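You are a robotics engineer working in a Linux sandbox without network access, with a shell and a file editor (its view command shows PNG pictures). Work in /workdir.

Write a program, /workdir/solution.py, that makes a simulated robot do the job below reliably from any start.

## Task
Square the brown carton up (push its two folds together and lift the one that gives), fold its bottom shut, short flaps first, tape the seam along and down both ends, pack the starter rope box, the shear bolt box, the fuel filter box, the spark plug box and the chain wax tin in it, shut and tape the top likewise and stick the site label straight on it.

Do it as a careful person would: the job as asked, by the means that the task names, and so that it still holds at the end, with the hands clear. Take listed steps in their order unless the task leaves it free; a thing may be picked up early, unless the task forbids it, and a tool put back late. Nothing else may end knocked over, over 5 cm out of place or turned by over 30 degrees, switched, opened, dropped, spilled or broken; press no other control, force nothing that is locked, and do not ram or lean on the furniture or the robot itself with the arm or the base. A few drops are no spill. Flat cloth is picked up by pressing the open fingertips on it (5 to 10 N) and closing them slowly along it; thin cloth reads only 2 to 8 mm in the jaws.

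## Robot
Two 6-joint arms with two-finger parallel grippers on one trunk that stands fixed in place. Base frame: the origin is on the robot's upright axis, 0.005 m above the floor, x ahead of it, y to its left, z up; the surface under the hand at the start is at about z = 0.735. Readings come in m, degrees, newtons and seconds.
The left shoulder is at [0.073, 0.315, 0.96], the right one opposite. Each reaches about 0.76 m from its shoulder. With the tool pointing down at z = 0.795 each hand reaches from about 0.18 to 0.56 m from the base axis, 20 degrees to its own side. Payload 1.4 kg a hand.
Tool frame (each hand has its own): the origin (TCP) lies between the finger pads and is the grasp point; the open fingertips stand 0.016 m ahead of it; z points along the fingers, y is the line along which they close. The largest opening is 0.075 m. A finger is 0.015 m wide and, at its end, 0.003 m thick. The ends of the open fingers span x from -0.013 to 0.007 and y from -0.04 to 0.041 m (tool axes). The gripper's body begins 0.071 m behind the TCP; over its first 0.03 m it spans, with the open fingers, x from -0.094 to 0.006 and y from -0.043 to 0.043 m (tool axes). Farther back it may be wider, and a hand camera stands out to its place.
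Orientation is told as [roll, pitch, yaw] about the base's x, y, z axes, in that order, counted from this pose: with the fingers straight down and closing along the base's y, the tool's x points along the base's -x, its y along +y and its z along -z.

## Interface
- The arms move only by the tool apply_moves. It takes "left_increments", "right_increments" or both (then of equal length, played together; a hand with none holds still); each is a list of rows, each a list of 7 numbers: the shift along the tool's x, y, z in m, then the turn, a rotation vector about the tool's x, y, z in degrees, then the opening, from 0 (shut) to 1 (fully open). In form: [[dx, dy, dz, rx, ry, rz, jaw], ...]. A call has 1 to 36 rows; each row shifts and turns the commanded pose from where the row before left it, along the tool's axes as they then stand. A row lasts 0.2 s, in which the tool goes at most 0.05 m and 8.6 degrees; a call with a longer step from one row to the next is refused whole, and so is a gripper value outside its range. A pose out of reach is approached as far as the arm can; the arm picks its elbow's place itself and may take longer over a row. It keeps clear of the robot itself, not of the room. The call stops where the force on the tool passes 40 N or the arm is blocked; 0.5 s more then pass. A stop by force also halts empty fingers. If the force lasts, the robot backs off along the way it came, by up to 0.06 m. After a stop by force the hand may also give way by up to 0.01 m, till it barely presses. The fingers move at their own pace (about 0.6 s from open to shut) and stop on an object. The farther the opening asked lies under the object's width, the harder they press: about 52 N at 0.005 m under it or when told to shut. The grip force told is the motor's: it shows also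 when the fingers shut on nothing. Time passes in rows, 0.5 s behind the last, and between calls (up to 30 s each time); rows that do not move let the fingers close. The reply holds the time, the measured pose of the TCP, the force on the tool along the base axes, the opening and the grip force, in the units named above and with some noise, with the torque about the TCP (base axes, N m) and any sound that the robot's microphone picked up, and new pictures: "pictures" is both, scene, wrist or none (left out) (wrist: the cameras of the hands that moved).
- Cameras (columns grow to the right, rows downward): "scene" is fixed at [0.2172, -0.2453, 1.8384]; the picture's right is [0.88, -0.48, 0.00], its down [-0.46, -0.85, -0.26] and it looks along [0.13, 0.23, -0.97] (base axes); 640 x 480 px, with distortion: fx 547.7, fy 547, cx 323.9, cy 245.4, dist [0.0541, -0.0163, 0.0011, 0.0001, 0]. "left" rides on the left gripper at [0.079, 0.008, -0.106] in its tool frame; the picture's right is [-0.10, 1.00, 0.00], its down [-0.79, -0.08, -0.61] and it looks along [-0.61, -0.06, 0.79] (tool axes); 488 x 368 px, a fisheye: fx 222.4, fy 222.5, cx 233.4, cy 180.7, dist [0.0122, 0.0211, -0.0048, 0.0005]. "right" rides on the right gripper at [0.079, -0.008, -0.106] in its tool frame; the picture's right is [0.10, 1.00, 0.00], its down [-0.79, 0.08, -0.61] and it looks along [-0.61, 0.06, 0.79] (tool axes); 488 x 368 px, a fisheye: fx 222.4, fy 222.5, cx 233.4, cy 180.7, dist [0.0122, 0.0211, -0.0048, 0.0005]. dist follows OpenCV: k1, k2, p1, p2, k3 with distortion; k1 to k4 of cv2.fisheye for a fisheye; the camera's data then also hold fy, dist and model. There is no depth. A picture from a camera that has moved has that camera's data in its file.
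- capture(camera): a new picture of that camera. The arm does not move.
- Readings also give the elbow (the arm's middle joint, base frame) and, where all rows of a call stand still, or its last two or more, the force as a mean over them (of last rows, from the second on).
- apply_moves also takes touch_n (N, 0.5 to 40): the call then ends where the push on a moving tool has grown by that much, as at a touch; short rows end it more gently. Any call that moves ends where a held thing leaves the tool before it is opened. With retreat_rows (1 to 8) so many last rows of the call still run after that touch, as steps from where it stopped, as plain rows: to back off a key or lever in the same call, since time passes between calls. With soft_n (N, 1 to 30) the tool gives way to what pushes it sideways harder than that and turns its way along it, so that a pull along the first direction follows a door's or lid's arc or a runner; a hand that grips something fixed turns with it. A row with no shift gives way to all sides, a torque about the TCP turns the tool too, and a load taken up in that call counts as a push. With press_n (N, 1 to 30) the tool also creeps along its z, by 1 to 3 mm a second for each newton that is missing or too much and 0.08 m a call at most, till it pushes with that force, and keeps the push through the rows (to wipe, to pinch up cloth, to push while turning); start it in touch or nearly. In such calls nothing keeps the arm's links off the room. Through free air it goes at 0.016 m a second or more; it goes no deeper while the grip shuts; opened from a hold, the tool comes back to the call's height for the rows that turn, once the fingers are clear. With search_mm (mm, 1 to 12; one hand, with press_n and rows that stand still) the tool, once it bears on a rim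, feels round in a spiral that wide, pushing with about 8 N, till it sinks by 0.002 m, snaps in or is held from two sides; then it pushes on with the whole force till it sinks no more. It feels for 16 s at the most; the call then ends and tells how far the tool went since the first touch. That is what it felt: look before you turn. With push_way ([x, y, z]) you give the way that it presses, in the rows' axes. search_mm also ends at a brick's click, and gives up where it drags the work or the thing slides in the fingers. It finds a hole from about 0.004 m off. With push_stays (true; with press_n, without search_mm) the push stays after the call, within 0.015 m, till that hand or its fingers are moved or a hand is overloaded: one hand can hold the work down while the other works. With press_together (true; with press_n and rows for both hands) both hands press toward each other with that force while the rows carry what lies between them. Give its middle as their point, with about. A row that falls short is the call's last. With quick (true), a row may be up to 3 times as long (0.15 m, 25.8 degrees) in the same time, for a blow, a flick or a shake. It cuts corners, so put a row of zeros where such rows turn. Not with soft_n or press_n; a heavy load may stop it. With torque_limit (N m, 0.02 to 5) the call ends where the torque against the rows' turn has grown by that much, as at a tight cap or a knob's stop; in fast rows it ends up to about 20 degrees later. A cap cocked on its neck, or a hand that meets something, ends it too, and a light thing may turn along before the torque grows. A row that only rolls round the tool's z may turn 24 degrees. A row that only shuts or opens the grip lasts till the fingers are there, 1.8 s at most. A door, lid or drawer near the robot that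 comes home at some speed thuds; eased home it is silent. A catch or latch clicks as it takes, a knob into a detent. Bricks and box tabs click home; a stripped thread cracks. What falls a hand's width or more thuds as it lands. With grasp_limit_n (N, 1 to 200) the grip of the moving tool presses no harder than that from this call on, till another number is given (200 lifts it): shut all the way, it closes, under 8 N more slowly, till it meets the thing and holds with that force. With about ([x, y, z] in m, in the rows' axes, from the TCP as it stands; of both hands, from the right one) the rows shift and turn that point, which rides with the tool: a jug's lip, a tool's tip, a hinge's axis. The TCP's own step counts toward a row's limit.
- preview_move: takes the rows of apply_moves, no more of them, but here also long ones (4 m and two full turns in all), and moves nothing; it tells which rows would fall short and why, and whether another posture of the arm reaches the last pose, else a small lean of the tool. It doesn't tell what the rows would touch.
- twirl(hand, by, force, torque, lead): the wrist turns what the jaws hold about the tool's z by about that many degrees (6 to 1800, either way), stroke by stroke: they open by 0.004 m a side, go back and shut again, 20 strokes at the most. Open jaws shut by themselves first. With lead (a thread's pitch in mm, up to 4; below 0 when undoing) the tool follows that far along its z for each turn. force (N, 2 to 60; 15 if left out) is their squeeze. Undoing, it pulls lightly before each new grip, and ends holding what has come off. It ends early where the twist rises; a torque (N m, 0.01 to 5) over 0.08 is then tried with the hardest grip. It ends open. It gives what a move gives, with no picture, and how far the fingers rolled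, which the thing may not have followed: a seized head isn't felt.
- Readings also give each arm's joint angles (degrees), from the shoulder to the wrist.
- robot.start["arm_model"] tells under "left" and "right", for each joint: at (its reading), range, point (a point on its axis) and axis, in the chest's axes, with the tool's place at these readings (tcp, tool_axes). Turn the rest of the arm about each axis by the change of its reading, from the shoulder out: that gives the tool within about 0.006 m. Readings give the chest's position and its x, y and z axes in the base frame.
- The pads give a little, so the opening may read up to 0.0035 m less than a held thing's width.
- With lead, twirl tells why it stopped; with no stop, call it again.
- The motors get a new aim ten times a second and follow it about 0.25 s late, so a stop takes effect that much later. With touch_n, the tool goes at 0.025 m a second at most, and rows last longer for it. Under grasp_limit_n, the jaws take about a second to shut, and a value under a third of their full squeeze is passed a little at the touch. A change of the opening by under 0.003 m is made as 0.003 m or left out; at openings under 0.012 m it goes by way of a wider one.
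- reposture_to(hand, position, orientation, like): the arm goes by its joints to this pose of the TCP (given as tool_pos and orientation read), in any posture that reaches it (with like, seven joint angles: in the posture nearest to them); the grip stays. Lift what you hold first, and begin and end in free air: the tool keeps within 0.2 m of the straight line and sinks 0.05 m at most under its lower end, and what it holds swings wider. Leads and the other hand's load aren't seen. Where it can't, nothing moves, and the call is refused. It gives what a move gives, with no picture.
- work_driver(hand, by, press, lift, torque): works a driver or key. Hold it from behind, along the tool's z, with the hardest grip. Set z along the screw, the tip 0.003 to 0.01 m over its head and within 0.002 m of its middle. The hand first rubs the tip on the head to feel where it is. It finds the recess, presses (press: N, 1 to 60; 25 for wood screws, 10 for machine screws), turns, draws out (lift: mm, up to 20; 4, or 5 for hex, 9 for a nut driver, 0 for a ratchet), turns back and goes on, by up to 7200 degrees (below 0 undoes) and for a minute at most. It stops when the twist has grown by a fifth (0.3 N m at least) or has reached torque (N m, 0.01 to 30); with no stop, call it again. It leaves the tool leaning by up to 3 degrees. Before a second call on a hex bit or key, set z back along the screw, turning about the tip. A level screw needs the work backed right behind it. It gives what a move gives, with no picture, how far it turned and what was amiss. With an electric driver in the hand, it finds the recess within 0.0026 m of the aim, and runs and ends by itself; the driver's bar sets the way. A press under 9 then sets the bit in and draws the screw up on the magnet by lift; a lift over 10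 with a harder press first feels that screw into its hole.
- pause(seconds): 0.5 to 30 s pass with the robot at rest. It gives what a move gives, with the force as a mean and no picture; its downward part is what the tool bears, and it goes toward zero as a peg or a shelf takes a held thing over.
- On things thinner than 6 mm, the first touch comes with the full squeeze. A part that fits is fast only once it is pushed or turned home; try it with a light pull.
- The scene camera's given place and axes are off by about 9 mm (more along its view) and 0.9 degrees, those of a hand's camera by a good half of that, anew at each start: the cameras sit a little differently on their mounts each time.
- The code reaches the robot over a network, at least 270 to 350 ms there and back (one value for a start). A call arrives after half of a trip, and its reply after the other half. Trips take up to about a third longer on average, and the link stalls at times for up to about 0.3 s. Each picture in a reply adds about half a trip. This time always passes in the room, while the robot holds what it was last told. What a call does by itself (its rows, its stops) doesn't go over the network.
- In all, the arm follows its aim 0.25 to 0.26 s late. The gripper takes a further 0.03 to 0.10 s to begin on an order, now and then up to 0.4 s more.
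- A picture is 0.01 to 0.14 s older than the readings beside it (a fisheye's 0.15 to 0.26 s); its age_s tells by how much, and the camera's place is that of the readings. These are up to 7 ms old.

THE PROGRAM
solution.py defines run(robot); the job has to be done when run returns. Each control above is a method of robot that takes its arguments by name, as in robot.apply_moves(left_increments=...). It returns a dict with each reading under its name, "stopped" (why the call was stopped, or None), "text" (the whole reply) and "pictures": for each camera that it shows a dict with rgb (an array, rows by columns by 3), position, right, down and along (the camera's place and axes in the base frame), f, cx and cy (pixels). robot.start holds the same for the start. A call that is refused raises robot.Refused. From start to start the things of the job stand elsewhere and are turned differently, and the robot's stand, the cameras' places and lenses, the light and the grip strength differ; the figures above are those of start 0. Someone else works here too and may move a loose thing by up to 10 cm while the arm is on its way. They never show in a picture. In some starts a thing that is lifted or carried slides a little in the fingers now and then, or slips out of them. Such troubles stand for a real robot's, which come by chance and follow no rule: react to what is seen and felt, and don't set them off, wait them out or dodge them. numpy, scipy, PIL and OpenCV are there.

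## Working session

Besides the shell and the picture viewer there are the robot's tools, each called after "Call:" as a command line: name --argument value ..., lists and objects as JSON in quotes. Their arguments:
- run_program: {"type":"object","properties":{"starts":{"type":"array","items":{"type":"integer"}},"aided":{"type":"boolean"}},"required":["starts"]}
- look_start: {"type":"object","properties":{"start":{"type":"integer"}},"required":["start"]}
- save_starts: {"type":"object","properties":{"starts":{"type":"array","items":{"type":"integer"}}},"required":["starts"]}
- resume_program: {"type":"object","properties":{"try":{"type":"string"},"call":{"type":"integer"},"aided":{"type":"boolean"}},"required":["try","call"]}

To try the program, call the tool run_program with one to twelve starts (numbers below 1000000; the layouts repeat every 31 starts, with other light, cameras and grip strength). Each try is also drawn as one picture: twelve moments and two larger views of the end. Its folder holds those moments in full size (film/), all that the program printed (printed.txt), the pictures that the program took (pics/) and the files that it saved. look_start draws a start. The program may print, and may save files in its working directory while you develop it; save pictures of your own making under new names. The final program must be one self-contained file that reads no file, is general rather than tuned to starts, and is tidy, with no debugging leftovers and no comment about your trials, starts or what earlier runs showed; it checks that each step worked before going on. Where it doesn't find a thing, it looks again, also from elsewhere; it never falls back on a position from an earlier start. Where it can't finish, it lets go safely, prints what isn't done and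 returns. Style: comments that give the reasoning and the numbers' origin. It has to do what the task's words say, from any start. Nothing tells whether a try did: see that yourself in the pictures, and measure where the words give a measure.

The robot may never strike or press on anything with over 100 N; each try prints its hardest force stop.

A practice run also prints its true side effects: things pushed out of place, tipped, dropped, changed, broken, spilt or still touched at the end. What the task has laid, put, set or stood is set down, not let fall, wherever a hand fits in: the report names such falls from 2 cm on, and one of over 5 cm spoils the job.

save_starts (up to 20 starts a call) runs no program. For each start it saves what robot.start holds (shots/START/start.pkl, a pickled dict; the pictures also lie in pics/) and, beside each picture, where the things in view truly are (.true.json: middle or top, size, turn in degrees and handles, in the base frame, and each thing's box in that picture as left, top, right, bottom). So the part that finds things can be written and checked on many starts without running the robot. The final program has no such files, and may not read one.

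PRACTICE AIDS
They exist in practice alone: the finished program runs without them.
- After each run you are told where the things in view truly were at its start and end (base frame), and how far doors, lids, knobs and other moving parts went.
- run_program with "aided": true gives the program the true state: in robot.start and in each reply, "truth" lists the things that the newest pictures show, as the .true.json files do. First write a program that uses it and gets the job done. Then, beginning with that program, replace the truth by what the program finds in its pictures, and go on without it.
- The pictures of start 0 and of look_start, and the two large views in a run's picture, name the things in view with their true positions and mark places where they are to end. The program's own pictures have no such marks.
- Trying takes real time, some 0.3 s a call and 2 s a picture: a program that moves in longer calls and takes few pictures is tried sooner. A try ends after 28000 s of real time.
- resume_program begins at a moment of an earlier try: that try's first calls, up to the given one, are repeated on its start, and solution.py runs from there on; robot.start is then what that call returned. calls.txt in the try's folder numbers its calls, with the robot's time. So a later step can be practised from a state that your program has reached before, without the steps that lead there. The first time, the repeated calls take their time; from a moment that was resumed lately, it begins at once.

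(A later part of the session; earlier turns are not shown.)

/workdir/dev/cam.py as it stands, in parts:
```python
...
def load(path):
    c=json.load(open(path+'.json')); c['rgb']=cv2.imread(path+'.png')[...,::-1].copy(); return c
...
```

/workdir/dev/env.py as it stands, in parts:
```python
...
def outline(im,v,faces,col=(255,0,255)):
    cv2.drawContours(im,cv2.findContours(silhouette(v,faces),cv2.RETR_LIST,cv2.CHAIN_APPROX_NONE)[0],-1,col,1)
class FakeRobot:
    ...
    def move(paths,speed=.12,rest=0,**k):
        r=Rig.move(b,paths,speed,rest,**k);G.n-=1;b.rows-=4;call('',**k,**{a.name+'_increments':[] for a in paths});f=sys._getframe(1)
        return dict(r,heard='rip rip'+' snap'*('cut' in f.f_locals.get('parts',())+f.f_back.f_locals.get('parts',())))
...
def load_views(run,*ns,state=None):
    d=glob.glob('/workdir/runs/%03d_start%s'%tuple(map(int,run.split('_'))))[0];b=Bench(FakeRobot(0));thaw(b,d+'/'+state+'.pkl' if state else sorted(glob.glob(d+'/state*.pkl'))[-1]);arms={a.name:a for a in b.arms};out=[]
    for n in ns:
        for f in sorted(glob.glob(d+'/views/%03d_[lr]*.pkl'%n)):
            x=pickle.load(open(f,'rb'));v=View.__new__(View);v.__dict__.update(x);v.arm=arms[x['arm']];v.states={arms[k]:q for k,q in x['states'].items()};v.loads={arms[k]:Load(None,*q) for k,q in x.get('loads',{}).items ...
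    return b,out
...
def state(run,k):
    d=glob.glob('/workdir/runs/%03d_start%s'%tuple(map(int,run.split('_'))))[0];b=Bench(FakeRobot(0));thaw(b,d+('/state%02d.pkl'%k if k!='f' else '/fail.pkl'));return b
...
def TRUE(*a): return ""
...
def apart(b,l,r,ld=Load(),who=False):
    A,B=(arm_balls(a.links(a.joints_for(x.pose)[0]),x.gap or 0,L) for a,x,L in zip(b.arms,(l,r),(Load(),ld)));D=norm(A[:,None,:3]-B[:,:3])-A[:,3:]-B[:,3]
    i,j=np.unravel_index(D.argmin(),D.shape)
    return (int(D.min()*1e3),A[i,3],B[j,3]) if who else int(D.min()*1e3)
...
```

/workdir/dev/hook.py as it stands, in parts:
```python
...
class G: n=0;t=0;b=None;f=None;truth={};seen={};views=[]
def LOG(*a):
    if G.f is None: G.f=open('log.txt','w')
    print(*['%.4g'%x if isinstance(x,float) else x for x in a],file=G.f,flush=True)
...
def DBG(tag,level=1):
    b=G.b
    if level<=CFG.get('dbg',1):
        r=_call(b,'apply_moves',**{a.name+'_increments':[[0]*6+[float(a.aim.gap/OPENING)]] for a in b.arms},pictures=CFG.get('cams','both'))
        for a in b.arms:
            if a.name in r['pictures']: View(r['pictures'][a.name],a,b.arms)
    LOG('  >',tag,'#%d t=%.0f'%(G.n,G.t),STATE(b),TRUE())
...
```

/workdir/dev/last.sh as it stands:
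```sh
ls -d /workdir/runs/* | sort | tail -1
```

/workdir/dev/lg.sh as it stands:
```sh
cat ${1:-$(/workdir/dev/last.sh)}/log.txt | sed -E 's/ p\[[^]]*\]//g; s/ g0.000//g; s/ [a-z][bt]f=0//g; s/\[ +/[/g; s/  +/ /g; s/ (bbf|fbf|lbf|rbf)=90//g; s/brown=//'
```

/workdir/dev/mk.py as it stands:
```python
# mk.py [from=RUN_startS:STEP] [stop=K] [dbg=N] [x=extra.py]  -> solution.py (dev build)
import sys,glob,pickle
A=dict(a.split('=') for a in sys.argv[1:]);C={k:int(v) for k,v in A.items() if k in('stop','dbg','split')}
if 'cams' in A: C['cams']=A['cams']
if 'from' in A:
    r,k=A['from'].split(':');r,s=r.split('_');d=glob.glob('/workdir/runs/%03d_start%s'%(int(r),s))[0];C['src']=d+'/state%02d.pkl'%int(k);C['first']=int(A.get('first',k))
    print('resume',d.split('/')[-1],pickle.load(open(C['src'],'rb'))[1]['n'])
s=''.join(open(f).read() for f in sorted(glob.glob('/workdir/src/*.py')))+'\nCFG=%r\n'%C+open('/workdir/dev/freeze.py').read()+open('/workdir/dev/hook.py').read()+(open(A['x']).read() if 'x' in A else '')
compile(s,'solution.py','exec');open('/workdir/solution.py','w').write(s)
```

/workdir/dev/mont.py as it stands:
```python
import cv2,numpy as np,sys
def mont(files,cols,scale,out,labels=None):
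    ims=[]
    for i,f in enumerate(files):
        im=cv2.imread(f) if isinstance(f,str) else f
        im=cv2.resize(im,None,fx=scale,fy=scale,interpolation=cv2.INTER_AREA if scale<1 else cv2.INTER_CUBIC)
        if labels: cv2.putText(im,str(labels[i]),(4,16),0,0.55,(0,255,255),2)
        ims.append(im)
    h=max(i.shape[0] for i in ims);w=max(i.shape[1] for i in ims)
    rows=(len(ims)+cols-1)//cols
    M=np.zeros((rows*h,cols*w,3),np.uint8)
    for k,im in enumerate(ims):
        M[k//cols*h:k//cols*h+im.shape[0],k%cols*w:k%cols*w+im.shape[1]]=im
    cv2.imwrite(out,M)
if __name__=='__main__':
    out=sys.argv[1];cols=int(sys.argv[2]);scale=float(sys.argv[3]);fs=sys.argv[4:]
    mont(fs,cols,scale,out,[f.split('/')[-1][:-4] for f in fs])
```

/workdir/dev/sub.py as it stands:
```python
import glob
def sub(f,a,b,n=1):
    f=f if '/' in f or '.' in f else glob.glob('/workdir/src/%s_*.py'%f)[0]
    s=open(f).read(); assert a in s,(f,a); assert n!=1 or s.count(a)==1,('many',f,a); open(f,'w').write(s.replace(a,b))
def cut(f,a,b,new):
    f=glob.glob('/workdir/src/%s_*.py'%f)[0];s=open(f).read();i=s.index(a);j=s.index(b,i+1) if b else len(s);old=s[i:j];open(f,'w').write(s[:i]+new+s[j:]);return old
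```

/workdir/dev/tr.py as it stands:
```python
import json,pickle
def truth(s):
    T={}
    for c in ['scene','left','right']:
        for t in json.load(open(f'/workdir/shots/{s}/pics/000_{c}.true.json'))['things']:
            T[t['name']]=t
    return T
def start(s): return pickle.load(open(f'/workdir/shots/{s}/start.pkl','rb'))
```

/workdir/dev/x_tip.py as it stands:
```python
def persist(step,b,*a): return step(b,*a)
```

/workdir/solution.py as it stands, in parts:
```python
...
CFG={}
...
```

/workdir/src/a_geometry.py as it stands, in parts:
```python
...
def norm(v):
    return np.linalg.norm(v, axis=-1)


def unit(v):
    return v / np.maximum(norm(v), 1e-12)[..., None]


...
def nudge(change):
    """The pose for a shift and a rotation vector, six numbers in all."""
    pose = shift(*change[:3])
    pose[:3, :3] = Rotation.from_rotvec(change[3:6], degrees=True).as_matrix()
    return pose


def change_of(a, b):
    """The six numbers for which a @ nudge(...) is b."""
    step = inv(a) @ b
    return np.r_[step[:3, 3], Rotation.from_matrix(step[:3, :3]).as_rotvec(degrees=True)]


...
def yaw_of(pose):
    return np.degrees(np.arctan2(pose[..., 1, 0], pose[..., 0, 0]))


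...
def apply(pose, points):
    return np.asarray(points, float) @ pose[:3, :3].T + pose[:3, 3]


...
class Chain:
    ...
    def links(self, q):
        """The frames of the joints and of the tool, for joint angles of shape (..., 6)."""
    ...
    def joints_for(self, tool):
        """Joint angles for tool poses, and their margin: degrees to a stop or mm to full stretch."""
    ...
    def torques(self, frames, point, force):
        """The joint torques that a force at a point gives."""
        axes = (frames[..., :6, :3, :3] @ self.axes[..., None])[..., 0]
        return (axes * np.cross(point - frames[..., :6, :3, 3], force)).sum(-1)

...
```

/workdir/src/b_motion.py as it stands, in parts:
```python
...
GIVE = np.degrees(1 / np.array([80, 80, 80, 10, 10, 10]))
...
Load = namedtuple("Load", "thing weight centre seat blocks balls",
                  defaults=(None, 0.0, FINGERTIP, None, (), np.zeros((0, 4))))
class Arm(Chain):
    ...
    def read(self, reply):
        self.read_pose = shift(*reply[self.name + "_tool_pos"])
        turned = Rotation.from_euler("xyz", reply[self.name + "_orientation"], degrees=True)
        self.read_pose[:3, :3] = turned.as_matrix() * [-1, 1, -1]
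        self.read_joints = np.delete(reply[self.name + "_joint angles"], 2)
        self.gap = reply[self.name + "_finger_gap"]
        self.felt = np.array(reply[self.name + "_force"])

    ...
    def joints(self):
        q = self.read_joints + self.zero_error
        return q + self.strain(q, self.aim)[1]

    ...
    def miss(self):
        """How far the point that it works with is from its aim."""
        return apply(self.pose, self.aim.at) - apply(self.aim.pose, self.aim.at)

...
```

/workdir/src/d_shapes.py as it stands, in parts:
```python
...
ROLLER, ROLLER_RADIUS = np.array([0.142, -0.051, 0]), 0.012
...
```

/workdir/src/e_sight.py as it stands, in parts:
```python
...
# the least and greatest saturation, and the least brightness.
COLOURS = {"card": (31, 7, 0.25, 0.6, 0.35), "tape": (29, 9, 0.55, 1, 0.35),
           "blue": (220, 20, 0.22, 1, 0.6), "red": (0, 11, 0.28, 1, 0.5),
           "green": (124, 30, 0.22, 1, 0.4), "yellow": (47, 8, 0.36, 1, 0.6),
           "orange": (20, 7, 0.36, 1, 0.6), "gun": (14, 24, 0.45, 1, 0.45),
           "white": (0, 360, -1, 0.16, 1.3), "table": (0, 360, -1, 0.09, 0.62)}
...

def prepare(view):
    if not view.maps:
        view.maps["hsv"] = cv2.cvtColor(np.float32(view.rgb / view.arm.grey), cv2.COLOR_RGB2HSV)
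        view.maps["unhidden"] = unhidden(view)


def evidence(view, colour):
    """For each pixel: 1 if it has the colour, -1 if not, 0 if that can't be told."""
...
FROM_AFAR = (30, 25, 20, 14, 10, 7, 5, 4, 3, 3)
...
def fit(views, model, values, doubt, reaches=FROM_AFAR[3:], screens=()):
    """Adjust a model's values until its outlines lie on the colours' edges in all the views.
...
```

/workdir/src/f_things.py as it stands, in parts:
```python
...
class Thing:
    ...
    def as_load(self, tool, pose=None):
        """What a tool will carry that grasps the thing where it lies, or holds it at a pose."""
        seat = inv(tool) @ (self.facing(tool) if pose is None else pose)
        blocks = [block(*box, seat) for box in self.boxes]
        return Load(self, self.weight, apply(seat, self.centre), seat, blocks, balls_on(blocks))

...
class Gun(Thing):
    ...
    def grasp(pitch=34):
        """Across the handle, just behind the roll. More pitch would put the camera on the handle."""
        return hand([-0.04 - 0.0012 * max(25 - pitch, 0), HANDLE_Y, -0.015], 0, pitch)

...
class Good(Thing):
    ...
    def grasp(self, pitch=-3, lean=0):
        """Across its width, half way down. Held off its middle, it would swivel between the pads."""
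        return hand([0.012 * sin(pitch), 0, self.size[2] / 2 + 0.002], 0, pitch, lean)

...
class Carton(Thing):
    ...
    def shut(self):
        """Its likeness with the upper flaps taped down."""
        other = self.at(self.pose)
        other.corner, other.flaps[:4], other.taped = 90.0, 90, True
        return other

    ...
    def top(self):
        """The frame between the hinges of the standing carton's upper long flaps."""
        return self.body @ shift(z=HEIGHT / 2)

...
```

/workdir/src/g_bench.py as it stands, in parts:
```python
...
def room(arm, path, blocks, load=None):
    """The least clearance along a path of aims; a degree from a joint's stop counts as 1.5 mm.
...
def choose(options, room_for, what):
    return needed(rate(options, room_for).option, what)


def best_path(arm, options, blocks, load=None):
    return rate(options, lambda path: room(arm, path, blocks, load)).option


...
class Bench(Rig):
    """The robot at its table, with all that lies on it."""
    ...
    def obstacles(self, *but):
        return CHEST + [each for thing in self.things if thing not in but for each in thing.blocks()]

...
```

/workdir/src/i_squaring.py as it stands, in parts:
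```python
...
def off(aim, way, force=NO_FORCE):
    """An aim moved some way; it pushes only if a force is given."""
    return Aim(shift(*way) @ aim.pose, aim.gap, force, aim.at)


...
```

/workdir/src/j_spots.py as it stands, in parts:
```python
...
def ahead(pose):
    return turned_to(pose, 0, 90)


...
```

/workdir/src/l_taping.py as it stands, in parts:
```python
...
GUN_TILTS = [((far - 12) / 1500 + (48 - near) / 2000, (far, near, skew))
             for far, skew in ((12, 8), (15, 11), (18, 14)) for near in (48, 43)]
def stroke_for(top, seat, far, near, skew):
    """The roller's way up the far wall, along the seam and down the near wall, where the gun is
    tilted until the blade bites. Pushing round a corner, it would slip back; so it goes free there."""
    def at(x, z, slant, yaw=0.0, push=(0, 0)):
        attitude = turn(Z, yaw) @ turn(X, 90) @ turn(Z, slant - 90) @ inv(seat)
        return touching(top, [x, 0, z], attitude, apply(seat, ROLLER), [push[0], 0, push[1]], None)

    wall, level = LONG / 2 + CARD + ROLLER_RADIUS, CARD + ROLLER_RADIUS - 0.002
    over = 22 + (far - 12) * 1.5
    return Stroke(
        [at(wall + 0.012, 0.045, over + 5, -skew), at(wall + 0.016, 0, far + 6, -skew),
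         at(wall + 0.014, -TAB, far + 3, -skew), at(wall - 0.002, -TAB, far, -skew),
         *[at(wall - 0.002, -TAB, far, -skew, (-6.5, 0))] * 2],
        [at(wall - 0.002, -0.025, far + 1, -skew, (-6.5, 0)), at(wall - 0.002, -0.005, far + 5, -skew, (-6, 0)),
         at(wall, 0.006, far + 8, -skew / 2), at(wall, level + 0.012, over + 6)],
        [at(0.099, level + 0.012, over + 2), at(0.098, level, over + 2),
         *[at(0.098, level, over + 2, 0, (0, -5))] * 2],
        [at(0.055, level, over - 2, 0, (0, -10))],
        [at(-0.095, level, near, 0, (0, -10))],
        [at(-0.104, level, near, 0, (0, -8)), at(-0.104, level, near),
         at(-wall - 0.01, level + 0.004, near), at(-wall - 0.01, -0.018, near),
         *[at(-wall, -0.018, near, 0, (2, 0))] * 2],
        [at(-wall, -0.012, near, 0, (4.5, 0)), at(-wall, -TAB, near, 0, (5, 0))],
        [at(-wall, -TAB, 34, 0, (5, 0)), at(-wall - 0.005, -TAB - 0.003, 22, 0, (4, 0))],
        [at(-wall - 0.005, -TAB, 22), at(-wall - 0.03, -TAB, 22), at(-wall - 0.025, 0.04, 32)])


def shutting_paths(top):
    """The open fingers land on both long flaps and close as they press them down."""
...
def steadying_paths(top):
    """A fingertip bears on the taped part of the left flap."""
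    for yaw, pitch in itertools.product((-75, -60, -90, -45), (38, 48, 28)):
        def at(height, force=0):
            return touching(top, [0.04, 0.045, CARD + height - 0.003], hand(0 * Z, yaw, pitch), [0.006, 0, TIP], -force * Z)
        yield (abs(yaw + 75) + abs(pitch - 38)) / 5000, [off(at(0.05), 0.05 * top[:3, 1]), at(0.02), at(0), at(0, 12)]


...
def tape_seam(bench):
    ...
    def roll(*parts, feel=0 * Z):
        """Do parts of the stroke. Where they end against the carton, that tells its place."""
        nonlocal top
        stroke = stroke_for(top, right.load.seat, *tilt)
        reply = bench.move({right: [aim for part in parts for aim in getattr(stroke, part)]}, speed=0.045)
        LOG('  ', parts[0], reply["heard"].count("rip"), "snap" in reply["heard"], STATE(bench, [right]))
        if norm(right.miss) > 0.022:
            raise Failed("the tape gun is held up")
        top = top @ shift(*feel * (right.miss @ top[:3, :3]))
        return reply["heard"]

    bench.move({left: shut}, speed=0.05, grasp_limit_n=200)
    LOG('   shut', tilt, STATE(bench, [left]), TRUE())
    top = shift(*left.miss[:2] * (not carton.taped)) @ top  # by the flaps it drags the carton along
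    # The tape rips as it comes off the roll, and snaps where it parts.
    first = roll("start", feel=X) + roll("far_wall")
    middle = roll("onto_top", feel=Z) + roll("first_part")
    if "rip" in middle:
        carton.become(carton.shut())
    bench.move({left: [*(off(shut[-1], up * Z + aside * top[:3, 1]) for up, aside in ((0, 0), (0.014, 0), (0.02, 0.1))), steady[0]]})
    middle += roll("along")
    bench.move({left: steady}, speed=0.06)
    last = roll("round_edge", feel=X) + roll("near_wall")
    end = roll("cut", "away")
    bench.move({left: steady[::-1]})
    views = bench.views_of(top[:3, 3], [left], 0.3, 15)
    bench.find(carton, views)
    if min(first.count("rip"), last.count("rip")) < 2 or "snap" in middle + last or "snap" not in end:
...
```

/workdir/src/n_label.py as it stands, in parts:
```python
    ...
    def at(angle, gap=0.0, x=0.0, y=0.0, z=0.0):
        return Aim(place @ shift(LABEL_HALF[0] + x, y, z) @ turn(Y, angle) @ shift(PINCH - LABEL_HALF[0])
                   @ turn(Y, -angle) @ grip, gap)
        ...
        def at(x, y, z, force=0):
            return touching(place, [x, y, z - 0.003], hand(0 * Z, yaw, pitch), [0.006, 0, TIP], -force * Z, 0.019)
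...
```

```bash
cd /workdir && cat > /tmp/a.py <<'E'
exec(open('/workdir/dev/env.py').read())
for r,k in (('111_0',15),('111_29',15),('111_12',5),('111_4',5),('111_7',5)):
    b=state(r,k);top=ahead(b.carton.top);ld=b.gun.as_load(Gun.grasp(),np.eye(4));bl=b.obstacles(b.carton,b.gun)
    tilt=choose(GUN_TILTS,lambda t:room(b.right,sum(stroke_for(top,ld.seat,*t),[]),bl,ld),'x');S=stroke_for(top,ld.seat,*tilt)
    print(r,top[:2,3],int(yaw_of(top)),tilt)
    for (c,p),o in zip(shutting_paths(top),itertools.product((-40,-30,-50),(40,32,48))):
        w=[off(p[-1],up*Z+a*top[:3,1]) for up,a in ((0,0),(.014,0),(.016,.025),(.018,.05),(.02,.1))]
        print('  ',o,int(1e3*room(b.left,p,bl,Load())),[apart(b,p[-1],x,ld) for x in (S.start[0],S.start[-1],S.far_wall[-1],S.onto_top[-1])],[apart(b,x,S.first_part[-1],ld) for x in w],np.array(apart(b,w[0],S.first_part[-1],ld,1)[1:]))
E
python3 /tmp/a.py
```

```text
111_0 [ 0.413 -0.001] 27 (15, 48, 11)
   (-40, 40) -7 [81, 76, 60, 39] [15, 8, 12, 26, 54] [0.001 0.001]
   (-40, 32) 17 [54, 59, 54, 35] [14, 9, 7, 12, 38] [0.03  0.001]
   (-40, 48) -24 [92, 94, 68, 49] [20, 13, 27, 35, 68] [0.001 0.001]
   (-30, 40) -10 [81, 66, 64, 43] [18, 7, 17, 24, 51] [0.001 0.001]
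   (-30, 32) 14 [58, 54, 55, 34] [9, 12, 6, 11, 38] [0.001 0.001]
   (-30, 48) -25 [92, 82, 74, 55] [26, 21, 32, 35, 64] [0.001 0.001]
   (-50, 40) -1 [77, 75, 57, 36] [17, 14, 8, 22, 52] [0.001 0.001]
   (-50, 32) 23 [49, 62, 50, 36] [10, 9, 10, 8, 38] [0.03  0.001]
   (-50, 48) -19 [88, 89, 62, 42] [16, 6, 21, 36, 67] [0.001 0.001]
111_29 [ 0.417 -0.07 ] 19 (12, 43, 8)
   (-40, 40) -3 [97, 87, 70, 49] [21, 15, 19, 33, 60] [0.001 0.001]
   (-40, 32) 18 [71, 69, 64, 44] [19, 20, 11, 19, 45] [0.001 0.001]
   (-40, 48) -16 [105, 106, 80, 59] [30, 23, 35, 47, 75] [0.001 0.001]
   (-30, 40) -8 [99, 78, 75, 53] [25, 17, 26, 34, 61] [0.001 0.001]
   (-30, 32) 13 [74, 64, 65, 44] [14, 14, 15, 21, 47] [0.001 0.001]
   (-30, 48) -20 [109, 94, 86, 66] [36, 31, 41, 46, 74] [0.001 0.001]
   (-50, 40) 5 [90, 87, 67, 46] [21, 17, 11, 29, 59] [0.001 0.001]
   (-50, 32) 27 [66, 74, 62, 46] [22, 20, 10, 16, 45] [0.03  0.001]
   (-50, 48) -7 [99, 99, 74, 52] [24, 16, 26, 45, 74] [0.001 0.001]
111_12 [ 0.44  -0.052] 17 (18, 48, 14)
   (-40, 40) 56 [54, 65, 49, 29] [12, 8, 4, 14, 45] [0.001 0.001]
   (-40, 32) 33 [25, 50, 33, 19] [-6, -1, 3, -6, 26] [0.03  0.001]
   (-40, 48) 34 [74, 81, 55, 38] [11, 4, 20, 24, 59] [0.001 0.001]
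   (-30, 40) 49 [56, 63, 52, 33] [12, 0, 8, 14, 39] [0.001 0.001]
   (-30, 32) 21 [28, 48, 36, 22] [-6, -2, 4, 1, 20] [0.03  0.001]
   (-30, 48) 30 [74, 80, 61, 43] [16, 12, 23, 23, 53] [0.001 0.001]
   (-50, 40) 62 [51, 63, 45, 27] [12, 8, 0, 16, 47] [0.001 0.001]
   (-50, 32) 38 [22, 49, 28, 17] [-3, -5, -5, -11, 31] [0.03  0.001]
   (-50, 48) 42 [75, 76, 50, 32] [10, 2, 14, 24, 61] [0.001 0.001]
111_4 [ 0.416 -0.127] -1 (12, 43, 8)
   (-40, 40) 44 [86, 91, 70, 49] [21, 15, 19, 33, 60] [0.001 0.001]
   (-40, 32) 15 [58, 77, 52, 39] [15, 14, 11, 19, 45] [0.03  0.001]
   (-40, 48) 36 [105, 107, 80, 59] [30, 23, 35, 47, 75] [0.001 0.001]
   (-30, 40) 38 [89, 90, 75, 53] [25, 17, 26, 34, 61] [0.001 0.001]
   (-30, 32) 8 [60, 75, 56, 42] [14, 14, 15, 21, 44] [0.001 0.001]
   (-30, 48) 27 [109, 107, 86, 66] [36, 31, 41, 46, 74] [0.001 0.001]
   (-50, 40) 51 [81, 87, 67, 46] [21, 17, 11, 29, 59] [0.001 0.001]
   (-50, 32) 18 [54, 74, 48, 36] [14, 14, 10, 15, 45] [0.03  0.001]
   (-50, 48) 49 [99, 99, 74, 52] [24, 16, 26, 45, 74] [0.001 0.001]
111_7 [ 0.43  -0.096] 2 (12, 43, 8)
   (-40, 40) 64 [88, 91, 70, 49] [21, 15, 19, 33, 60] [0.001 0.001]
   (-40, 32) 40 [60, 77, 55, 41] [16, 16, 11, 19, 45] [0.03  0.001]
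   (-40, 48) 43 [105, 107, 80, 59] [30, 23, 35, 47, 75] [0.001 0.001]
   (-30, 40) 58 [91, 90, 75, 53] [25, 17, 26, 34, 61] [0.001 0.001]
   (-30, 32) 34 [62, 75, 59, 44] [14, 14, 15, 21, 44] [0.001 0.001]
   (-30, 48) 34 [109, 107, 86, 66] [36, 31, 41, 46, 74] [0.001 0.001]
   (-50, 40) 67 [83, 87, 67, 46] [21, 17, 11, 29, 59] [0.001 0.001]
   (-50, 32) 43 [56, 74, 50, 38] [15, 15, 10, 16, 45] [0.03  0.001]
   (-50, 48) 54 [99, 99, 74, 52] [24, 16, 26, 45, 74] [0.001 0.001]
```

```bash
cd /workdir && cat >> dev/env.py <<'E'
def sent(a,x):
    q=a.joints_for(x.pose)[0];return x._replace(pose=a.links(q+GIVE*a.torques(a.links(q),apply(x.pose,x.at),x.force))[-1])
E
cat > /tmp/a.py <<'E'
exec(open('/workdir/dev/env.py').read())
for r,k in (('111_0',15),('111_29',15),('111_12',5),('111_4',5),('111_7',5)):
    b=state(r,k);top=ahead(b.carton.top);ld=b.gun.as_load(Gun.grasp(),np.eye(4));bl=b.obstacles(b.carton,b.gun);L,R=b.arms
    tilt=choose(GUN_TILTS,lambda t:room(b.right,sum(stroke_for(top,ld.seat,*t),[]),bl,ld),'x');S=stroke_for(top,ld.seat,*tilt)
    p=best_path(L,shutting_paths(top),bl,Load());x=S.first_part[-1]
    w=[p[-1]._replace(force=-f*Z) for f in (17,13,9,6,3,0)]+[off(p[-1],up*Z+a*top[:3,1]) for up,a in ((.014,0),(.016,.025),(.018,.05),(.02,.1))]
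    print(r,[apart(b,sent(L,y),x,ld) for y in w],[apart(b,sent(L,y),sent(R,x),ld) for y in w],change_of(x.pose,sent(R,x).pose))
    print('    ',[apart(b,sent(L,y),x) for y in w],[apart(b,sent(L,y),sent(R,x)) for y in w])
E
python3 /tmp/a.py
```

```text
111_0 [31, 21, 21, 17, 15, 14, 9, 7, 12, 38] [14, 9, 3, 1, 2, 0, 0, 5, 0, 26] [-0.049 -0.034  0.022  7.596 -7.9    8.91 ]
     [45, 35, 24, 19, 17, 14, 14, 26, 44, 75] [25, 17, 13, 14, 12, 4, 0, 6, 11, 51]
111_29 [39, 26, 22, 24, 22, 19, 20, 11, 19, 45] [34, 20, 10, 0, 9, 0, 7, 11, 19, 41] [-0.047 -0.025  0.02   6.603 -8.083  6.66 ]
     [58, 46, 37, 30, 26, 26, 25, 36, 53, 83] [41, 31, 27, 25, 27, 22, 13, 22, 28, 64]
111_12 [49, 36, 30, 23, 11, 12, 8, 4, 14, 45] [32, 18, 4, 4, 3, 3, 0, 2, 11, 42] [-0.048 -0.034  0.021  8.116 -7.877 11.142]
     [60, 46, 35, 30, 24, 23, 25, 42, 48, 79] [40, 29, 23, 25, 18, 3, 0, 8, 23, 59]
111_4 [65, 51, 37, 37, 28, 21, 15, 19, 33, 60] [46, 44, 28, 16, 11, 9, 9, 23, 35, 67] [-0.05  -0.022  0.021  5.961 -8.867  9.173]
     [81, 68, 56, 50, 47, 45, 44, 62, 71, 94] [63, 53, 47, 45, 46, 30, 21, 35, 46, 81]
111_7 [65, 48, 37, 37, 27, 21, 15, 19, 33, 60] [51, 40, 27, 15, 7, 12, 8, 22, 35, 66] [-0.053 -0.024  0.023  6.122 -8.876  9.313]
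     [80, 68, 56, 51, 49, 46, 45, 62, 71, 94] [61, 53, 48, 47, 43, 28, 20, 34, 46, 81]
```

```bash
cd /workdir && python3 - <<'E'
exec(open('/workdir/dev/sub.py').read())
sub('l',"""        [at(0.055, level, over - 2, 0, (0, -10))],
        [at(-0.095,""","""        [at(0.055, level, over - 2, 0, (0, -10)), at(0.062, level, over - 2)],
        [at(0.055, level, over - 2, 0, (0, -10)), at(-0.095,""")
sub('l',"""    bench.move({left: [*(off(shut[-1], up * Z + aside * top[:3, 1]) for up, aside in ((0, 0), (0.014, 0), (0.02, 0.1))), steady[0]]})""",
"""    way_out = [(0, 0, 0), (-0.005, 0, 0.013), (-0.015, 0.1, 0.02)]
    bench.move({left: [*(off(shut[-1], top[:3, :3] @ way) for way in way_out), steady[0]]})""")
E
cat > /tmp/a.py <<'E'
exec(open('/workdir/dev/env.py').read())
for r,k in (('111_0',15),('111_29',15),('111_12',5),('111_4',5),('111_7',5)):
    b=state(r,k);top=ahead(b.carton.top);ld=b.gun.as_load(Gun.grasp(),np.eye(4));bl=b.obstacles(b.carton,b.gun);L,R=b.arms
    tilt=choose(GUN_TILTS,lambda t:room(b.right,sum(stroke_for(top,ld.seat,*t),[]),bl,ld),'x');S=stroke_for(top,ld.seat,*tilt)
    p=best_path(L,shutting_paths(top),bl,Load());x=S.first_part[-1];st=best_path(L,steadying_paths(top),bl,Load())
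    w=[off(p[-1],top[:3,:3]@y) for y in [(0,0,0),(-.005,0,.013),(-.0075,.025,.015),(-.01,.05,.016),(-.015,.1,.02)]]
    print(r,apart(b,sent(L,p[-1]),sent(R,S.first_part[0]),ld),[apart(b,y,x,ld) for y in w],[apart(b,st[0],sent(R,y),ld) for y in S.along],[apart(b,sent(L,y),sent(R,S.along[-1]),ld) for y in st],[apart(b,sent(L,st[-1]),sent(R,y[-1]),ld) for y in S[5:]])
b,vs=load_views('111_12',107,119,state='fail');b0=state('111_12',5);ims=[]
for v in vs:
    im=v.rgb[...,::-1].copy()
    if v.n==107: outline(im,v,apply(b0.gun.pose,b.gun.faces))
    else:
        T=b.right.links(v.joints(b.right))[-1];outline(im,v,apply(T@v.loads[b.right].seat,b.gun.faces));outline(im,v,apply(T@b.right.load.seat,b.gun.faces),(0,255,0));del v.loads[b.right];v.maps={}
    ims+=[im,cv2.cvtColor(np.uint8(127+127*evidence(v,'gun')),cv2.COLOR_GRAY2BGR)]
cv2.imwrite('v/a.png',np.vstack([np.hstack(ims[:2]),np.hstack(ims[2:])]))
E
python3 /tmp/a.py; grep -h gauge runs/111_start*/log.txt | grep gun
```

```text
111_0 14 [18, 18, 10, 25, 52] [34, 136] [136, 105, 96, 82] [63, 54, 22, 88]
111_29 34 [23, 24, 18, 33, 61] [33, 123] [123, 90, 83, 70] [58, 47, 24, 88]
111_12 32 [14, 8, 16, 28, 57] [40, 135] [135, 102, 94, 76] [58, 50, 23, 87]
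111_4 46 [28, 25, 30, 47, 73] [34, 136] [136, 107, 100, 78] [49, 37, 20, 86]
111_7 51 [28, 25, 30, 47, 73] [33, 138] [138, 108, 102, 80] [50, 38, 19, 85]
  gauge #120 tape gun [ 1.392 -0.697  1.265] 0.4858 278.5 [1.029 2.18  1.304]
  gauge #270 tape gun [-0.327  1.208  3.47 ] 0.654 277.1 [1.007 2.02  0.684]
  gauge #284 tape gun [-0.3   -1.596  1.157] 0.744 345 [1.085 2.56  0.89 ]
  gauge #119 tape gun [-6.615  8.99   5.147] 0.6253 338.7 [2.215 3.17  0.865]
  gauge #97 tape gun [0.79  0.23  0.939] 0.5669 210.1 [1.466 1.945 1.395]
  gauge #251 tape gun [0.27  1.878 5.697] 0.7804 268.1 [1.352 1.417 0.602]
  gauge #265 tape gun [-1.652  2.538  0.88 ] 0.7848 294.8 [1.232 1.395 0.556]
  gauge #279 tape gun [-0.191  0.15  -0.005] 0.6366 346.4 [1.273 1.477 0.607]
  gauge #293 tape gun [ 0.157 -0.856 -0.231] 0.6417 271.6 [1.388 1.659 0.669]
  gauge #113 tape gun [-0.667 -2.327  8.019] 0.8232 382.6 [1.306 1.765 0.709]
  gauge #119 tape gun [ 3.417 -1.595 -0.485] 0.7075 141.3 [2.297 2.855 1.753]
```

View /workdir/v/a.png

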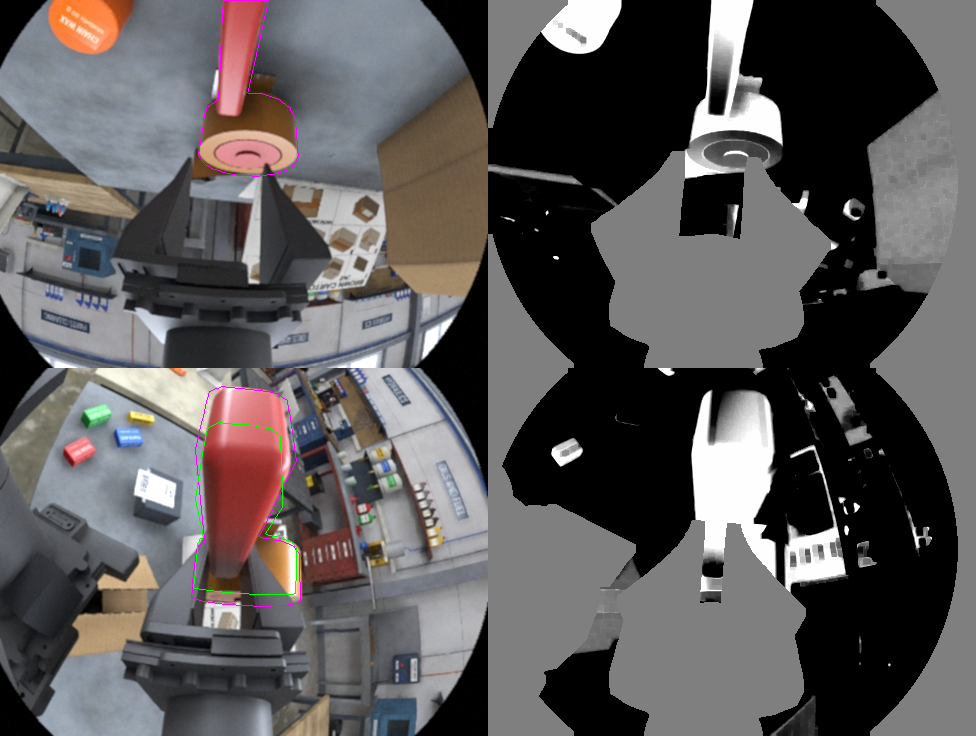

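```bash
cd /workdir && grep -n '"tape"' src/*.py | cut -c1-80; python3 - <<'E'
exec(open('/workdir/dev/sub.py').read())
sub('e','''"tape": (29, 9, 0.55, 1, 0.35),''','''"roll": (24, 14, 0.45, 1, 0.45),''')
sub('e','''"gun": (14, 24, 0.45, 1, 0.45),''','''"handle": (0, 15, 0.22, 1, 0.45),''')
sub('e','''    prepare(view)
    if colour not in view.maps:
''','''    prepare(view)
    if colour == "gun":
        return np.maximum(evidence(view, "handle"), evidence(view, "roll"))
    if colour not in view.maps:
''')
E
cat > /tmp/a.py <<'E'
exec(open('/workdir/dev/env.py').read())
ims=[]
for r,n in (('111_0',120),('111_0',270),('111_12',119),('111_29',97),('111_29',251),('111_4',113),('111_7',119),('111_29',279)):
    b,vs=load_views(r,n-1,n);v=vs[-1];T=b.right.links(v.joints(b.right))[-1];seat=v.loads[b.right].seat
    for w in vs: del w.loads[b.right];w.maps={}
    def model(x): return {'gun':apply(T@nudge([x[0],0,x[1],0,x[2],0])@seat,b.gun.faces)}
    f=fit([v],model,[0,0,0],[.006,.006,6],FROM_AFAR);g=fit([v,vs[0]],model,[0,0,0],[.006,.006,6],FROM_AFAR)
    def rol(f): return (apply(T@nudge([f.values[0],0,f.values[1],0,f.values[2],0])@seat,ROLLER)-apply(T@seat,ROLLER))*1e3
    print(r,n,(f.values*[1e3,1e3,1]).round(1),'%.2f'%f.match,rol(f).round(),'| both',(g.values*[1e3,1e3,1]).round(1),'%.2f'%g.match,rol(g).round())
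    if len(ims)<8:
      for w in (v,vs[0]):
        im=w.rgb[...,::-1].copy();outline(im,w,model(f.values)['gun'],(0,255,0));ims.append(im[:300,90:400] if w is v else im[:300,:310])
cv2.imwrite('v/a.png',np.vstack([np.hstack(ims[:4]),np.hstack(ims[4:])]))
E
python3 /tmp/a.py
```

```text
src/e_sight.py:7:COLOURS = {"card": (31, 7, 0.25, 0.6, 0.35), "tape": (29, 9, 0.
111_0 120 [ 1.5 -1.3  1.3] 0.81 [-1.  4.  2.] | both [1.7 0.9 0.5] 0.67 [-1.  3.  1.]
111_0 270 [-1.  -0.8  1.8] 0.68 [-1.  5. -0.] | both [-1.   2.2  0.8] 0.55 [-0.  4. -2.]
111_12 119 [1.  2.  1.4] 0.63 [-1.  7.  0.] | both [ 0.7  6.8 -0.1] 0.46 [ 2.  6. -2.]
111_29 97 [0.8 0.6 1.3] 0.90 [-0.  5.  0.] | both [1.8 2.9 0.2] 0.80 [-0.  4. -0.]
111_29 251 [0.  1.3 5.4] 0.70 [-4. 19. -0.] | both [2.7 4.8 3.6] 0.51 [-3. 17. -0.]
111_4 113 [ 1.1 -1.2  4.9] 0.72 [ 2. 16.  2.] | both [2.1 1.  3.8] 0.74 [ 2. 15.  1.]
111_7 119 [ 3.3 -1.6 -0.3] 0.70 [-2. -0.  3.] | both [ 2.7  1.9 -1. ] 0.65 [-1. -0.  1.]
111_29 279 [ 0.1 -0.1  0. ] 0.64 [-0. -0.  0.] | both [ 4.4 -0.6 -6.7] 0.44 [  2. -21.   4.]
```

View /workdir/v/a.png

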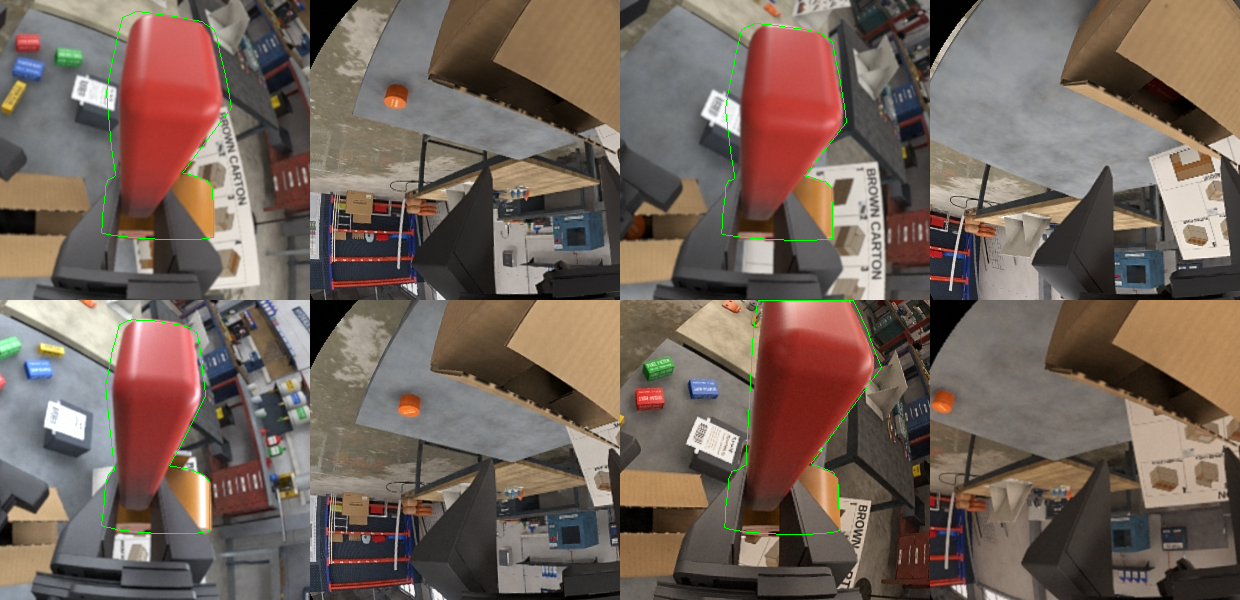

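```bash
cd /workdir && python3 - <<'E'
exec(open('/workdir/dev/sub.py').read())
sub('l',"""        if norm(right.miss) > 0.022:
            raise""","""        if right.miss[2] > 0.018 and feel[0]:  # the roller has landed on the edge instead of passing it
            out = -0.02 * unit(right.aim.force)
            bench.move({right: [off(right.aim, out / 2 + right.miss[2] * Z), off(right.aim, out), *[right.aim] * 2]}, speed=0.045)
        if norm(right.miss) > 0.022:
            raise""")
E
cat > dev/x_sq.py <<'E'
exec(open('/workdir/dev/x_tip.py').read())
_bo=break_open
def break_open(b,*a):
    DBG('down');m=b.move
    def mv(*a,**k):
        r=m(*a,**k);DBG('sq');return r
    b.move=mv;r=_bo(b,*a);del b.move;CFG['split']=1;return r
E
python3 dev/mk.py from=111_17:1 stop=2 dbg=1 x=dev/x_sq.py
```

```text
resume 111_start17 18
```

Call:
resume_program --try "111_start17" --call 18 --aided true

```text
start 17: the program ran to its end; ended at 180 s after 72 calls; force stops 0; side effects: none; picture: runs/114_start17/film.png
truly, at the start (base frame, m): brown carton middle [0.386, 0.044, 0.746], turned -58.0 degrees; starter rope box middle [0.351, 0.402, 0.756], turned 107.0 degrees; brown carton inside top [0.348, 0.02, 0.823], turned -58.0 degrees; shear bolt box middle [0.248, 0.402, 0.759], turned 173.0 degrees; fuel filter box middle [0.374, 0.268, 0.763], turned -139.0 degrees; spark plug box middle [0.559, 0.404, 0.757], turned 85.0 degrees; chain wax tin middle [0.591, -0.493, 0.762], turned -145.0 degrees; site label middle [0.516, 0.252, 0.819], turned -85.0 degrees; brown carton left bottom flap middle [0.295, 0.028, 0.752], turned to 0.0 degrees (shut 90.0, open 0.0); brown carton front bottom flap middle [0.311, -0.003, 0.746], turned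 to 0.0 degrees (shut 90.0, open 0.0); brown carton left wall middle [0.367, 0.074, 0.752], turned to 2.0 degrees (shut 90.0, open 0.0); brown carton back bottom flap middle [0.391, -0.13, 0.755], turned to 0.0 degrees (shut 90.0, open 0.0); brown carton left top flap middle [0.439, 0.119, 0.752], turned to 0.0 degrees (shut 90.0, open 0.0); brown carton back wall middle [0.466, -0.082, 0.755], turned to 178.0 degrees (shut 90.0, open 0.0); brown carton right bottom flap middle [0.413, -0.157, 0.748], turned to -0.0 degrees (shut 90.0, open 0.0); brown carton front top flap middle [0.461, 0.092, 0.746], turned to 0.0 degrees (shut 90.0, open 0.0)
truly, at the end (base frame, m): brown carton middle [0.484, -0.055, 0.746], turned -59.0 degrees; starter rope box middle [0.351, 0.402, 0.756], turned 107.0 degrees; shear bolt box middle [0.248, 0.402, 0.759], turned 173.0 degrees; fuel filter box middle [0.374, 0.268, 0.763], turned -139.0 degrees; spark plug box middle [0.559, 0.404, 0.757], turned 85.0 degrees; chain wax tin middle [0.591, -0.493, 0.762], turned -145.0 degrees; site label middle [0.516, 0.252, 0.819], turned -85.0 degrees; brown carton left wall middle [0.423, 0.044, 0.823], turned to 92.8 degrees (shut 90.0, open 0.0); brown carton left bottom flap middle [0.351, 0.0, 0.823], turned to 0.3 degrees (shut 90.0, open 0.0); brown carton left top flap middle [0.496, 0.088, 0.823], turned to 0.0 degrees (shut 90.0, open 0.0); brown carton right wall middle [0.54, -0.147, 0.823], turned to 92.8 degrees (shut 90.0, open 0.0); brown carton right bottom flap middle [0.467, -0.191, 0.823], turned to -0.1 degrees (shut 90.0, open 0.0); brown carton back wall middle [0.48, -0.048, 0.899], turned to 87.2 degrees (shut 90.0, open 0.0); brown carton back bottom flap middle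 [0.404, -0.095, 0.899], turned to 0.5 degrees (shut 90.0, open 0.0); brown carton right top flap middle [0.612, -0.103, 0.823], turned to -0.1 degrees (shut 90.0, open 0.0); brown carton front bottom flap middle [0.408, -0.101, 0.747], turned to 1.3 degrees (shut 90.0, open 0.0)
truly, parts that move: brown carton left bottom flap turns from 90 (shut) to 0 (open) degrees: 0 at the start, 0 to 0.3 on the way, 0.3 at the end; brown carton front bottom flap turns from 90 (shut) to 0 (open) degrees: 0 at the start, 0 to 3.3 on the way, 1.3 at the end; brown carton left wall turns from 90 (shut) to 0 (open) degrees: 2 at the start, 2 to 135 on the way, 92.8 at the end; brown carton back bottom flap turns from 90 (shut) to 0 (open) degrees: 0 at the start, 0 to 0.5 on the way, 0.5 at the end; brown carton left top flap turns from 90 (shut) to 0 (open) degrees: 0 at the start, 0 to 0 on the way, 0 at the end; brown carton back wall turns from 90 (shut) to 0 (open) degrees: 178 at the start, 45 to 178 on the way, 87.2 at the end; brown carton right bottom flap turns from 90 (shut) to 0 (open) degrees: -0 at the start, -0.1 to -0 on the way, -0.1 at the end; brown carton front top flap turns from 90 (shut) to 0 (open) degrees: 0 at the start, 0 to 0.1 on the way, 0.1 at the end
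```

```bash
cd /workdir && sh dev/lg.sh | grep -E '^ >|gave' | head -16 | cut -c1-170
```

```text
 > down #35 t=101 |l e[0 -1 1] 0d F[-1 0 2] g0 |r e[-2 0 1] 0d F[0 -1 1] g70 [0.435, 0.009] -57
 > sq #37 t=103 |l e[-2 -1 -2] 0d F[3 -1 2] g0 |r e[-4 1 -2] 1d F[2 -1 7] g69 [0.435, 0.009] -57
 > sq #39 t=106 |l e[-3 0 -2] 0d F[1 0 2] g0 |r e[-1 0 -1] 1d F[5 -2 0] g70 [0.432, 0.015] -57
 > sq #41 t=111 |l e[-2 0 -2] 0d F[-3 5 8] g0 |r e[-1 0 -3] 1d F[3 -6 0] g70 [0.43, 0.018] -57
 > sq #43 t=114 |l e[-2 0 -2] 0d F[-5 7 10] g0 |r e[-2 0 -3] 1d F[5 -10 3] g70 [0.43, 0.018] -57
 > sq #45 t=116 |l e[-2 1 -2] 1d F[-6 9 12] g0 |r e[-18 13 -7] 4d F[6 -9 6] g70 lw=37 [0.429, 0.015] -58
gave True 14 |l e[-2 1 -2] 1d F[-6 9 12] g0 |r e[-18 13 -7] 4d F[6 -9 6] g70
 > 1/22 #47 t=119 |l e[-1 2 -1] 1d F[1 1 0] g0 |r e[-10 4 -4] 3d F[5 -5 1] g70 lw=39 [0.429, 0.015] -58
 > 2/22 #49 t=122 |l e[-1 2 -2] 1d F[1 0 -1] g0 |r e[-6 6 -2] 2d F[5 -3 2] g70 lw=55 [0.44, 0.021] -61
 > 3/22 #51 t=125 |l e[-1 2 -2] 1d F[0 0 0] g0 |r e[-5 5 -3] 1d F[4 -2 1] g70 lw=70 [0.44, 0.021] -61
 > 4/22 #53 t=128 |l e[-2 3 -1] 1d F[-2 3 -2] g0 |r e[-12 5 -4] 3d F[0 -2 1] g70 lw=89 [0.455, -0.008] -62
 > 5/22 #55 t=131 |l e[-2 -3 0] 1d F[-1 3 1] g0 |r e[-11 7 -5] 3d F[-2 -1 0] g70 lw=109 [0.483, -0.056] -62
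 > 6/22 #57 t=134 |l e[-8 -2 -5] 2d F[0 1 -4] g0 |r e[-16 9 -15] 5d F[4 1 6] g70 lw=114 [0.478, -0.056] -60
 > 7/22 #59 t=137 |l e[-7 3 -6] 2d F[0 0 -4] g0 |r e[-20 0 -20] 5d F[3 0 4] g70 fbf=3 lw=129 [0.476, -0.056] -61
 > 8/22 #61 t=140 |l e[-3 0 -1] 1d F[1 -2 -2] g0 |r e[-6 -2 11] 4d F[2 -5 18] g70 lw=135 [0.466, -0.028] -60
 > 9/22 #63 t=143 |l e[-3 0 -1] 1d F[0 -2 -1] g0 |r e[-6 -2 11] 4d F[2 -5 16] g70 lw=135 [0.466, -0.027] -60
```

```bash
cd /workdir && sed -n 33,43p runs/111_start17/calls.txt | tr '\n' ';'; cat > dev/x_pic.py <<'E'
def run(robot):
    b=Bench(type('R',(),{'start':pickle.load(open('/workdir/shots/0/start.pkl','rb'))}));b.robot=robot;G.b=b
    for c in ('scene','left','right'):
        r=robot.capture(camera=c);G.seen={t['name'].replace('brown carton ',''):t for t in r.get('truth',[])};LOG(TRUE())
E
python3 dev/mk.py x=dev/x_pic.py
```

```text
33 105.3 s apply_moves;34 108.1 s apply_moves;35 109.1 s apply_moves;36 110.7 s apply_moves;37 113.7 s apply_moves;38 114.7 s apply_moves;39 115.7 s apply_moves;40 124.2 s apply_moves;41 130.0 s apply_moves;42 131.0 s apply_moves;43 134.3 s apply_moves;
```

Call:
resume_program --try "111_start17" --call 39 --aided true

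```text
start 17: the program ran to its end; ended at 118 s after 3 calls; force stops 0; side effects: sp carton is still touched; sp carton right is still touched; picture: runs/115_start17/film.png
truly, at the start (base frame, m): brown carton middle [0.386, 0.044, 0.746], turned -58.0 degrees; starter rope box middle [0.351, 0.402, 0.756], turned 107.0 degrees; brown carton inside top [0.348, 0.02, 0.823], turned -58.0 degrees; shear bolt box middle [0.248, 0.402, 0.759], turned 173.0 degrees; fuel filter box middle [0.374, 0.268, 0.763], turned -139.0 degrees; spark plug box middle [0.559, 0.404, 0.757], turned 85.0 degrees; chain wax tin middle [0.591, -0.493, 0.762], turned -145.0 degrees; site label middle [0.516, 0.252, 0.819], turned -85.0 degrees; brown carton left bottom flap middle [0.295, 0.028, 0.752], turned to 0.0 degrees (shut 90.0, open 0.0); brown carton front bottom flap middle [0.311, -0.003, 0.746], turned to 0.0 degrees (shut 90.0, open 0.0); brown carton left wall middle [0.367, 0.074, 0.752], turned to 2.0 degrees (shut 90.0, open 0.0); brown carton back bottom flap middle [0.391, -0.13, 0.755], turned to 0.0 degrees (shut 90.0, open 0.0); brown carton left top flap middle [0.439, 0.119, 0.752], turned to 0.0 degrees (shut 90.0, open 0.0); brown carton back wall middle [0.466, -0.082, 0.755], turned to 178.0 degrees (shut 90.0, open 0.0); brown carton right bottom flap middle [0.413, -0.157, 0.748], turned to -0.0 degrees (shut 90.0, open 0.0); brown carton front top flap middle [0.461, 0.092, 0.746], turned to 0.0 degrees (shut 90.0, open 0.0)
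truly, at the end (base frame, m): brown carton middle [0.43, 0.014, 0.752], turned -58.0 degrees; starter rope box middle [0.351, 0.402, 0.756], turned 107.0 degrees; brown carton inside top [0.39, -0.006, 0.828], turned -58.0 degrees; shear bolt box middle [0.248, 0.402, 0.759], turned 173.0 degrees; fuel filter box middle [0.374, 0.268, 0.763], turned -139.0 degrees; spark plug box middle [0.559, 0.404, 0.757], turned 85.0 degrees; chain wax tin middle [0.591, -0.493, 0.762], turned -145.0 degrees; site label middle [0.516, 0.252, 0.819], turned -85.0 degrees; brown carton right wall middle [0.522, -0.133, 0.8], turned to 30.9 degrees (shut 90.0, open 0.0); brown carton left wall middle [0.404, 0.055, 0.791], turned to 30.9 degrees (shut 90.0, open 0.0); brown carton right bottom flap middle [0.45, -0.178, 0.8], turned to -0.1 degrees (shut 90.0, open 0.0); brown carton back wall middle [0.496, -0.091, 0.839], turned to 149.1 degrees (shut 90.0, open 0.0); brown carton back bottom flap middle [0.42, -0.138, 0.839], turned to 0.0 degrees (shut 90.0, open 0.0); brown carton left bottom flap middle [0.332, 0.01, 0.791], turned to 0.0 degrees (shut 90.0, open 0.0); brown carton left top flap middle [0.476, 0.1, 0.791], turned to -0.0 degrees (shut 90.0, open 0.0); brown carton back top flap middle [0.571, -0.044, 0.839], turned to 0.0 degrees (shut 90.0, open 0.0)
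truly, parts that move: brown carton left bottom flap turns from 90 (shut) to 0 (open) degrees: 0 at the start, 0 to 0 on the way, 0 at the end; brown carton front bottom flap turns from 90 (shut) to 0 (open) degrees: 0 at the start, 0 to 0 on the way, 0 at the end; brown carton left wall turns from 90 (shut) to 0 (open) degrees: 2 at the start, 2 to 37.7 on the way, 30.9 at the end; brown carton back bottom flap turns from 90 (shut) to 0 (open) degrees: 0 at the start, 0 to 0 on the way, 0 at the end; brown carton left top flap turns from 90 (shut) to 0 (open) degrees: 0 at the start, 0 to 0 on the way, -0 at the end; brown carton back wall turns from 90 (shut) to 0 (open) degrees: 178 at the start, 142.3 to 178 on the way, 149.1 at the end; brown carton right bottom flap turns from 90 (shut) to 0 (open) degrees: -0 at the start, -0.1 to -0 on the way, -0.1 at the end; brown carton front top flap turns from 90 (shut) to 0 (open) degrees: 0 at the start, 0 to 0 on the way, 0 at the end
```

```bash
cd /workdir && cat runs/115_start17/log.txt; python3 - <<'E'
import cv2,glob,numpy as np,pickle
f=sorted(glob.glob('/workdir/runs/115_start17/pics/*.png'))[-3:];print([x[-16:] for x in f])
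A=[cv2.imread(x) for x in f if 'scene' not in x]
B=[pickle.load(open('/workdir/runs/114_start17/views/045_%s.pkl'%s,'rb'))['rgb'][...,::-1] for s in('left','right')]
cv2.imwrite('/workdir/v/a.png',np.vstack([np.hstack(A),np.hstack(B)]))
E
```

```text
lw=30 brown=[0.43, 0.014] -58
lw=30 brown=[0.43, 0.014] -58
lw=30 brown=[0.43, 0.014] -58
['cs/057_scene.png', 'ics/058_left.png', 'cs/059_right.png']
```

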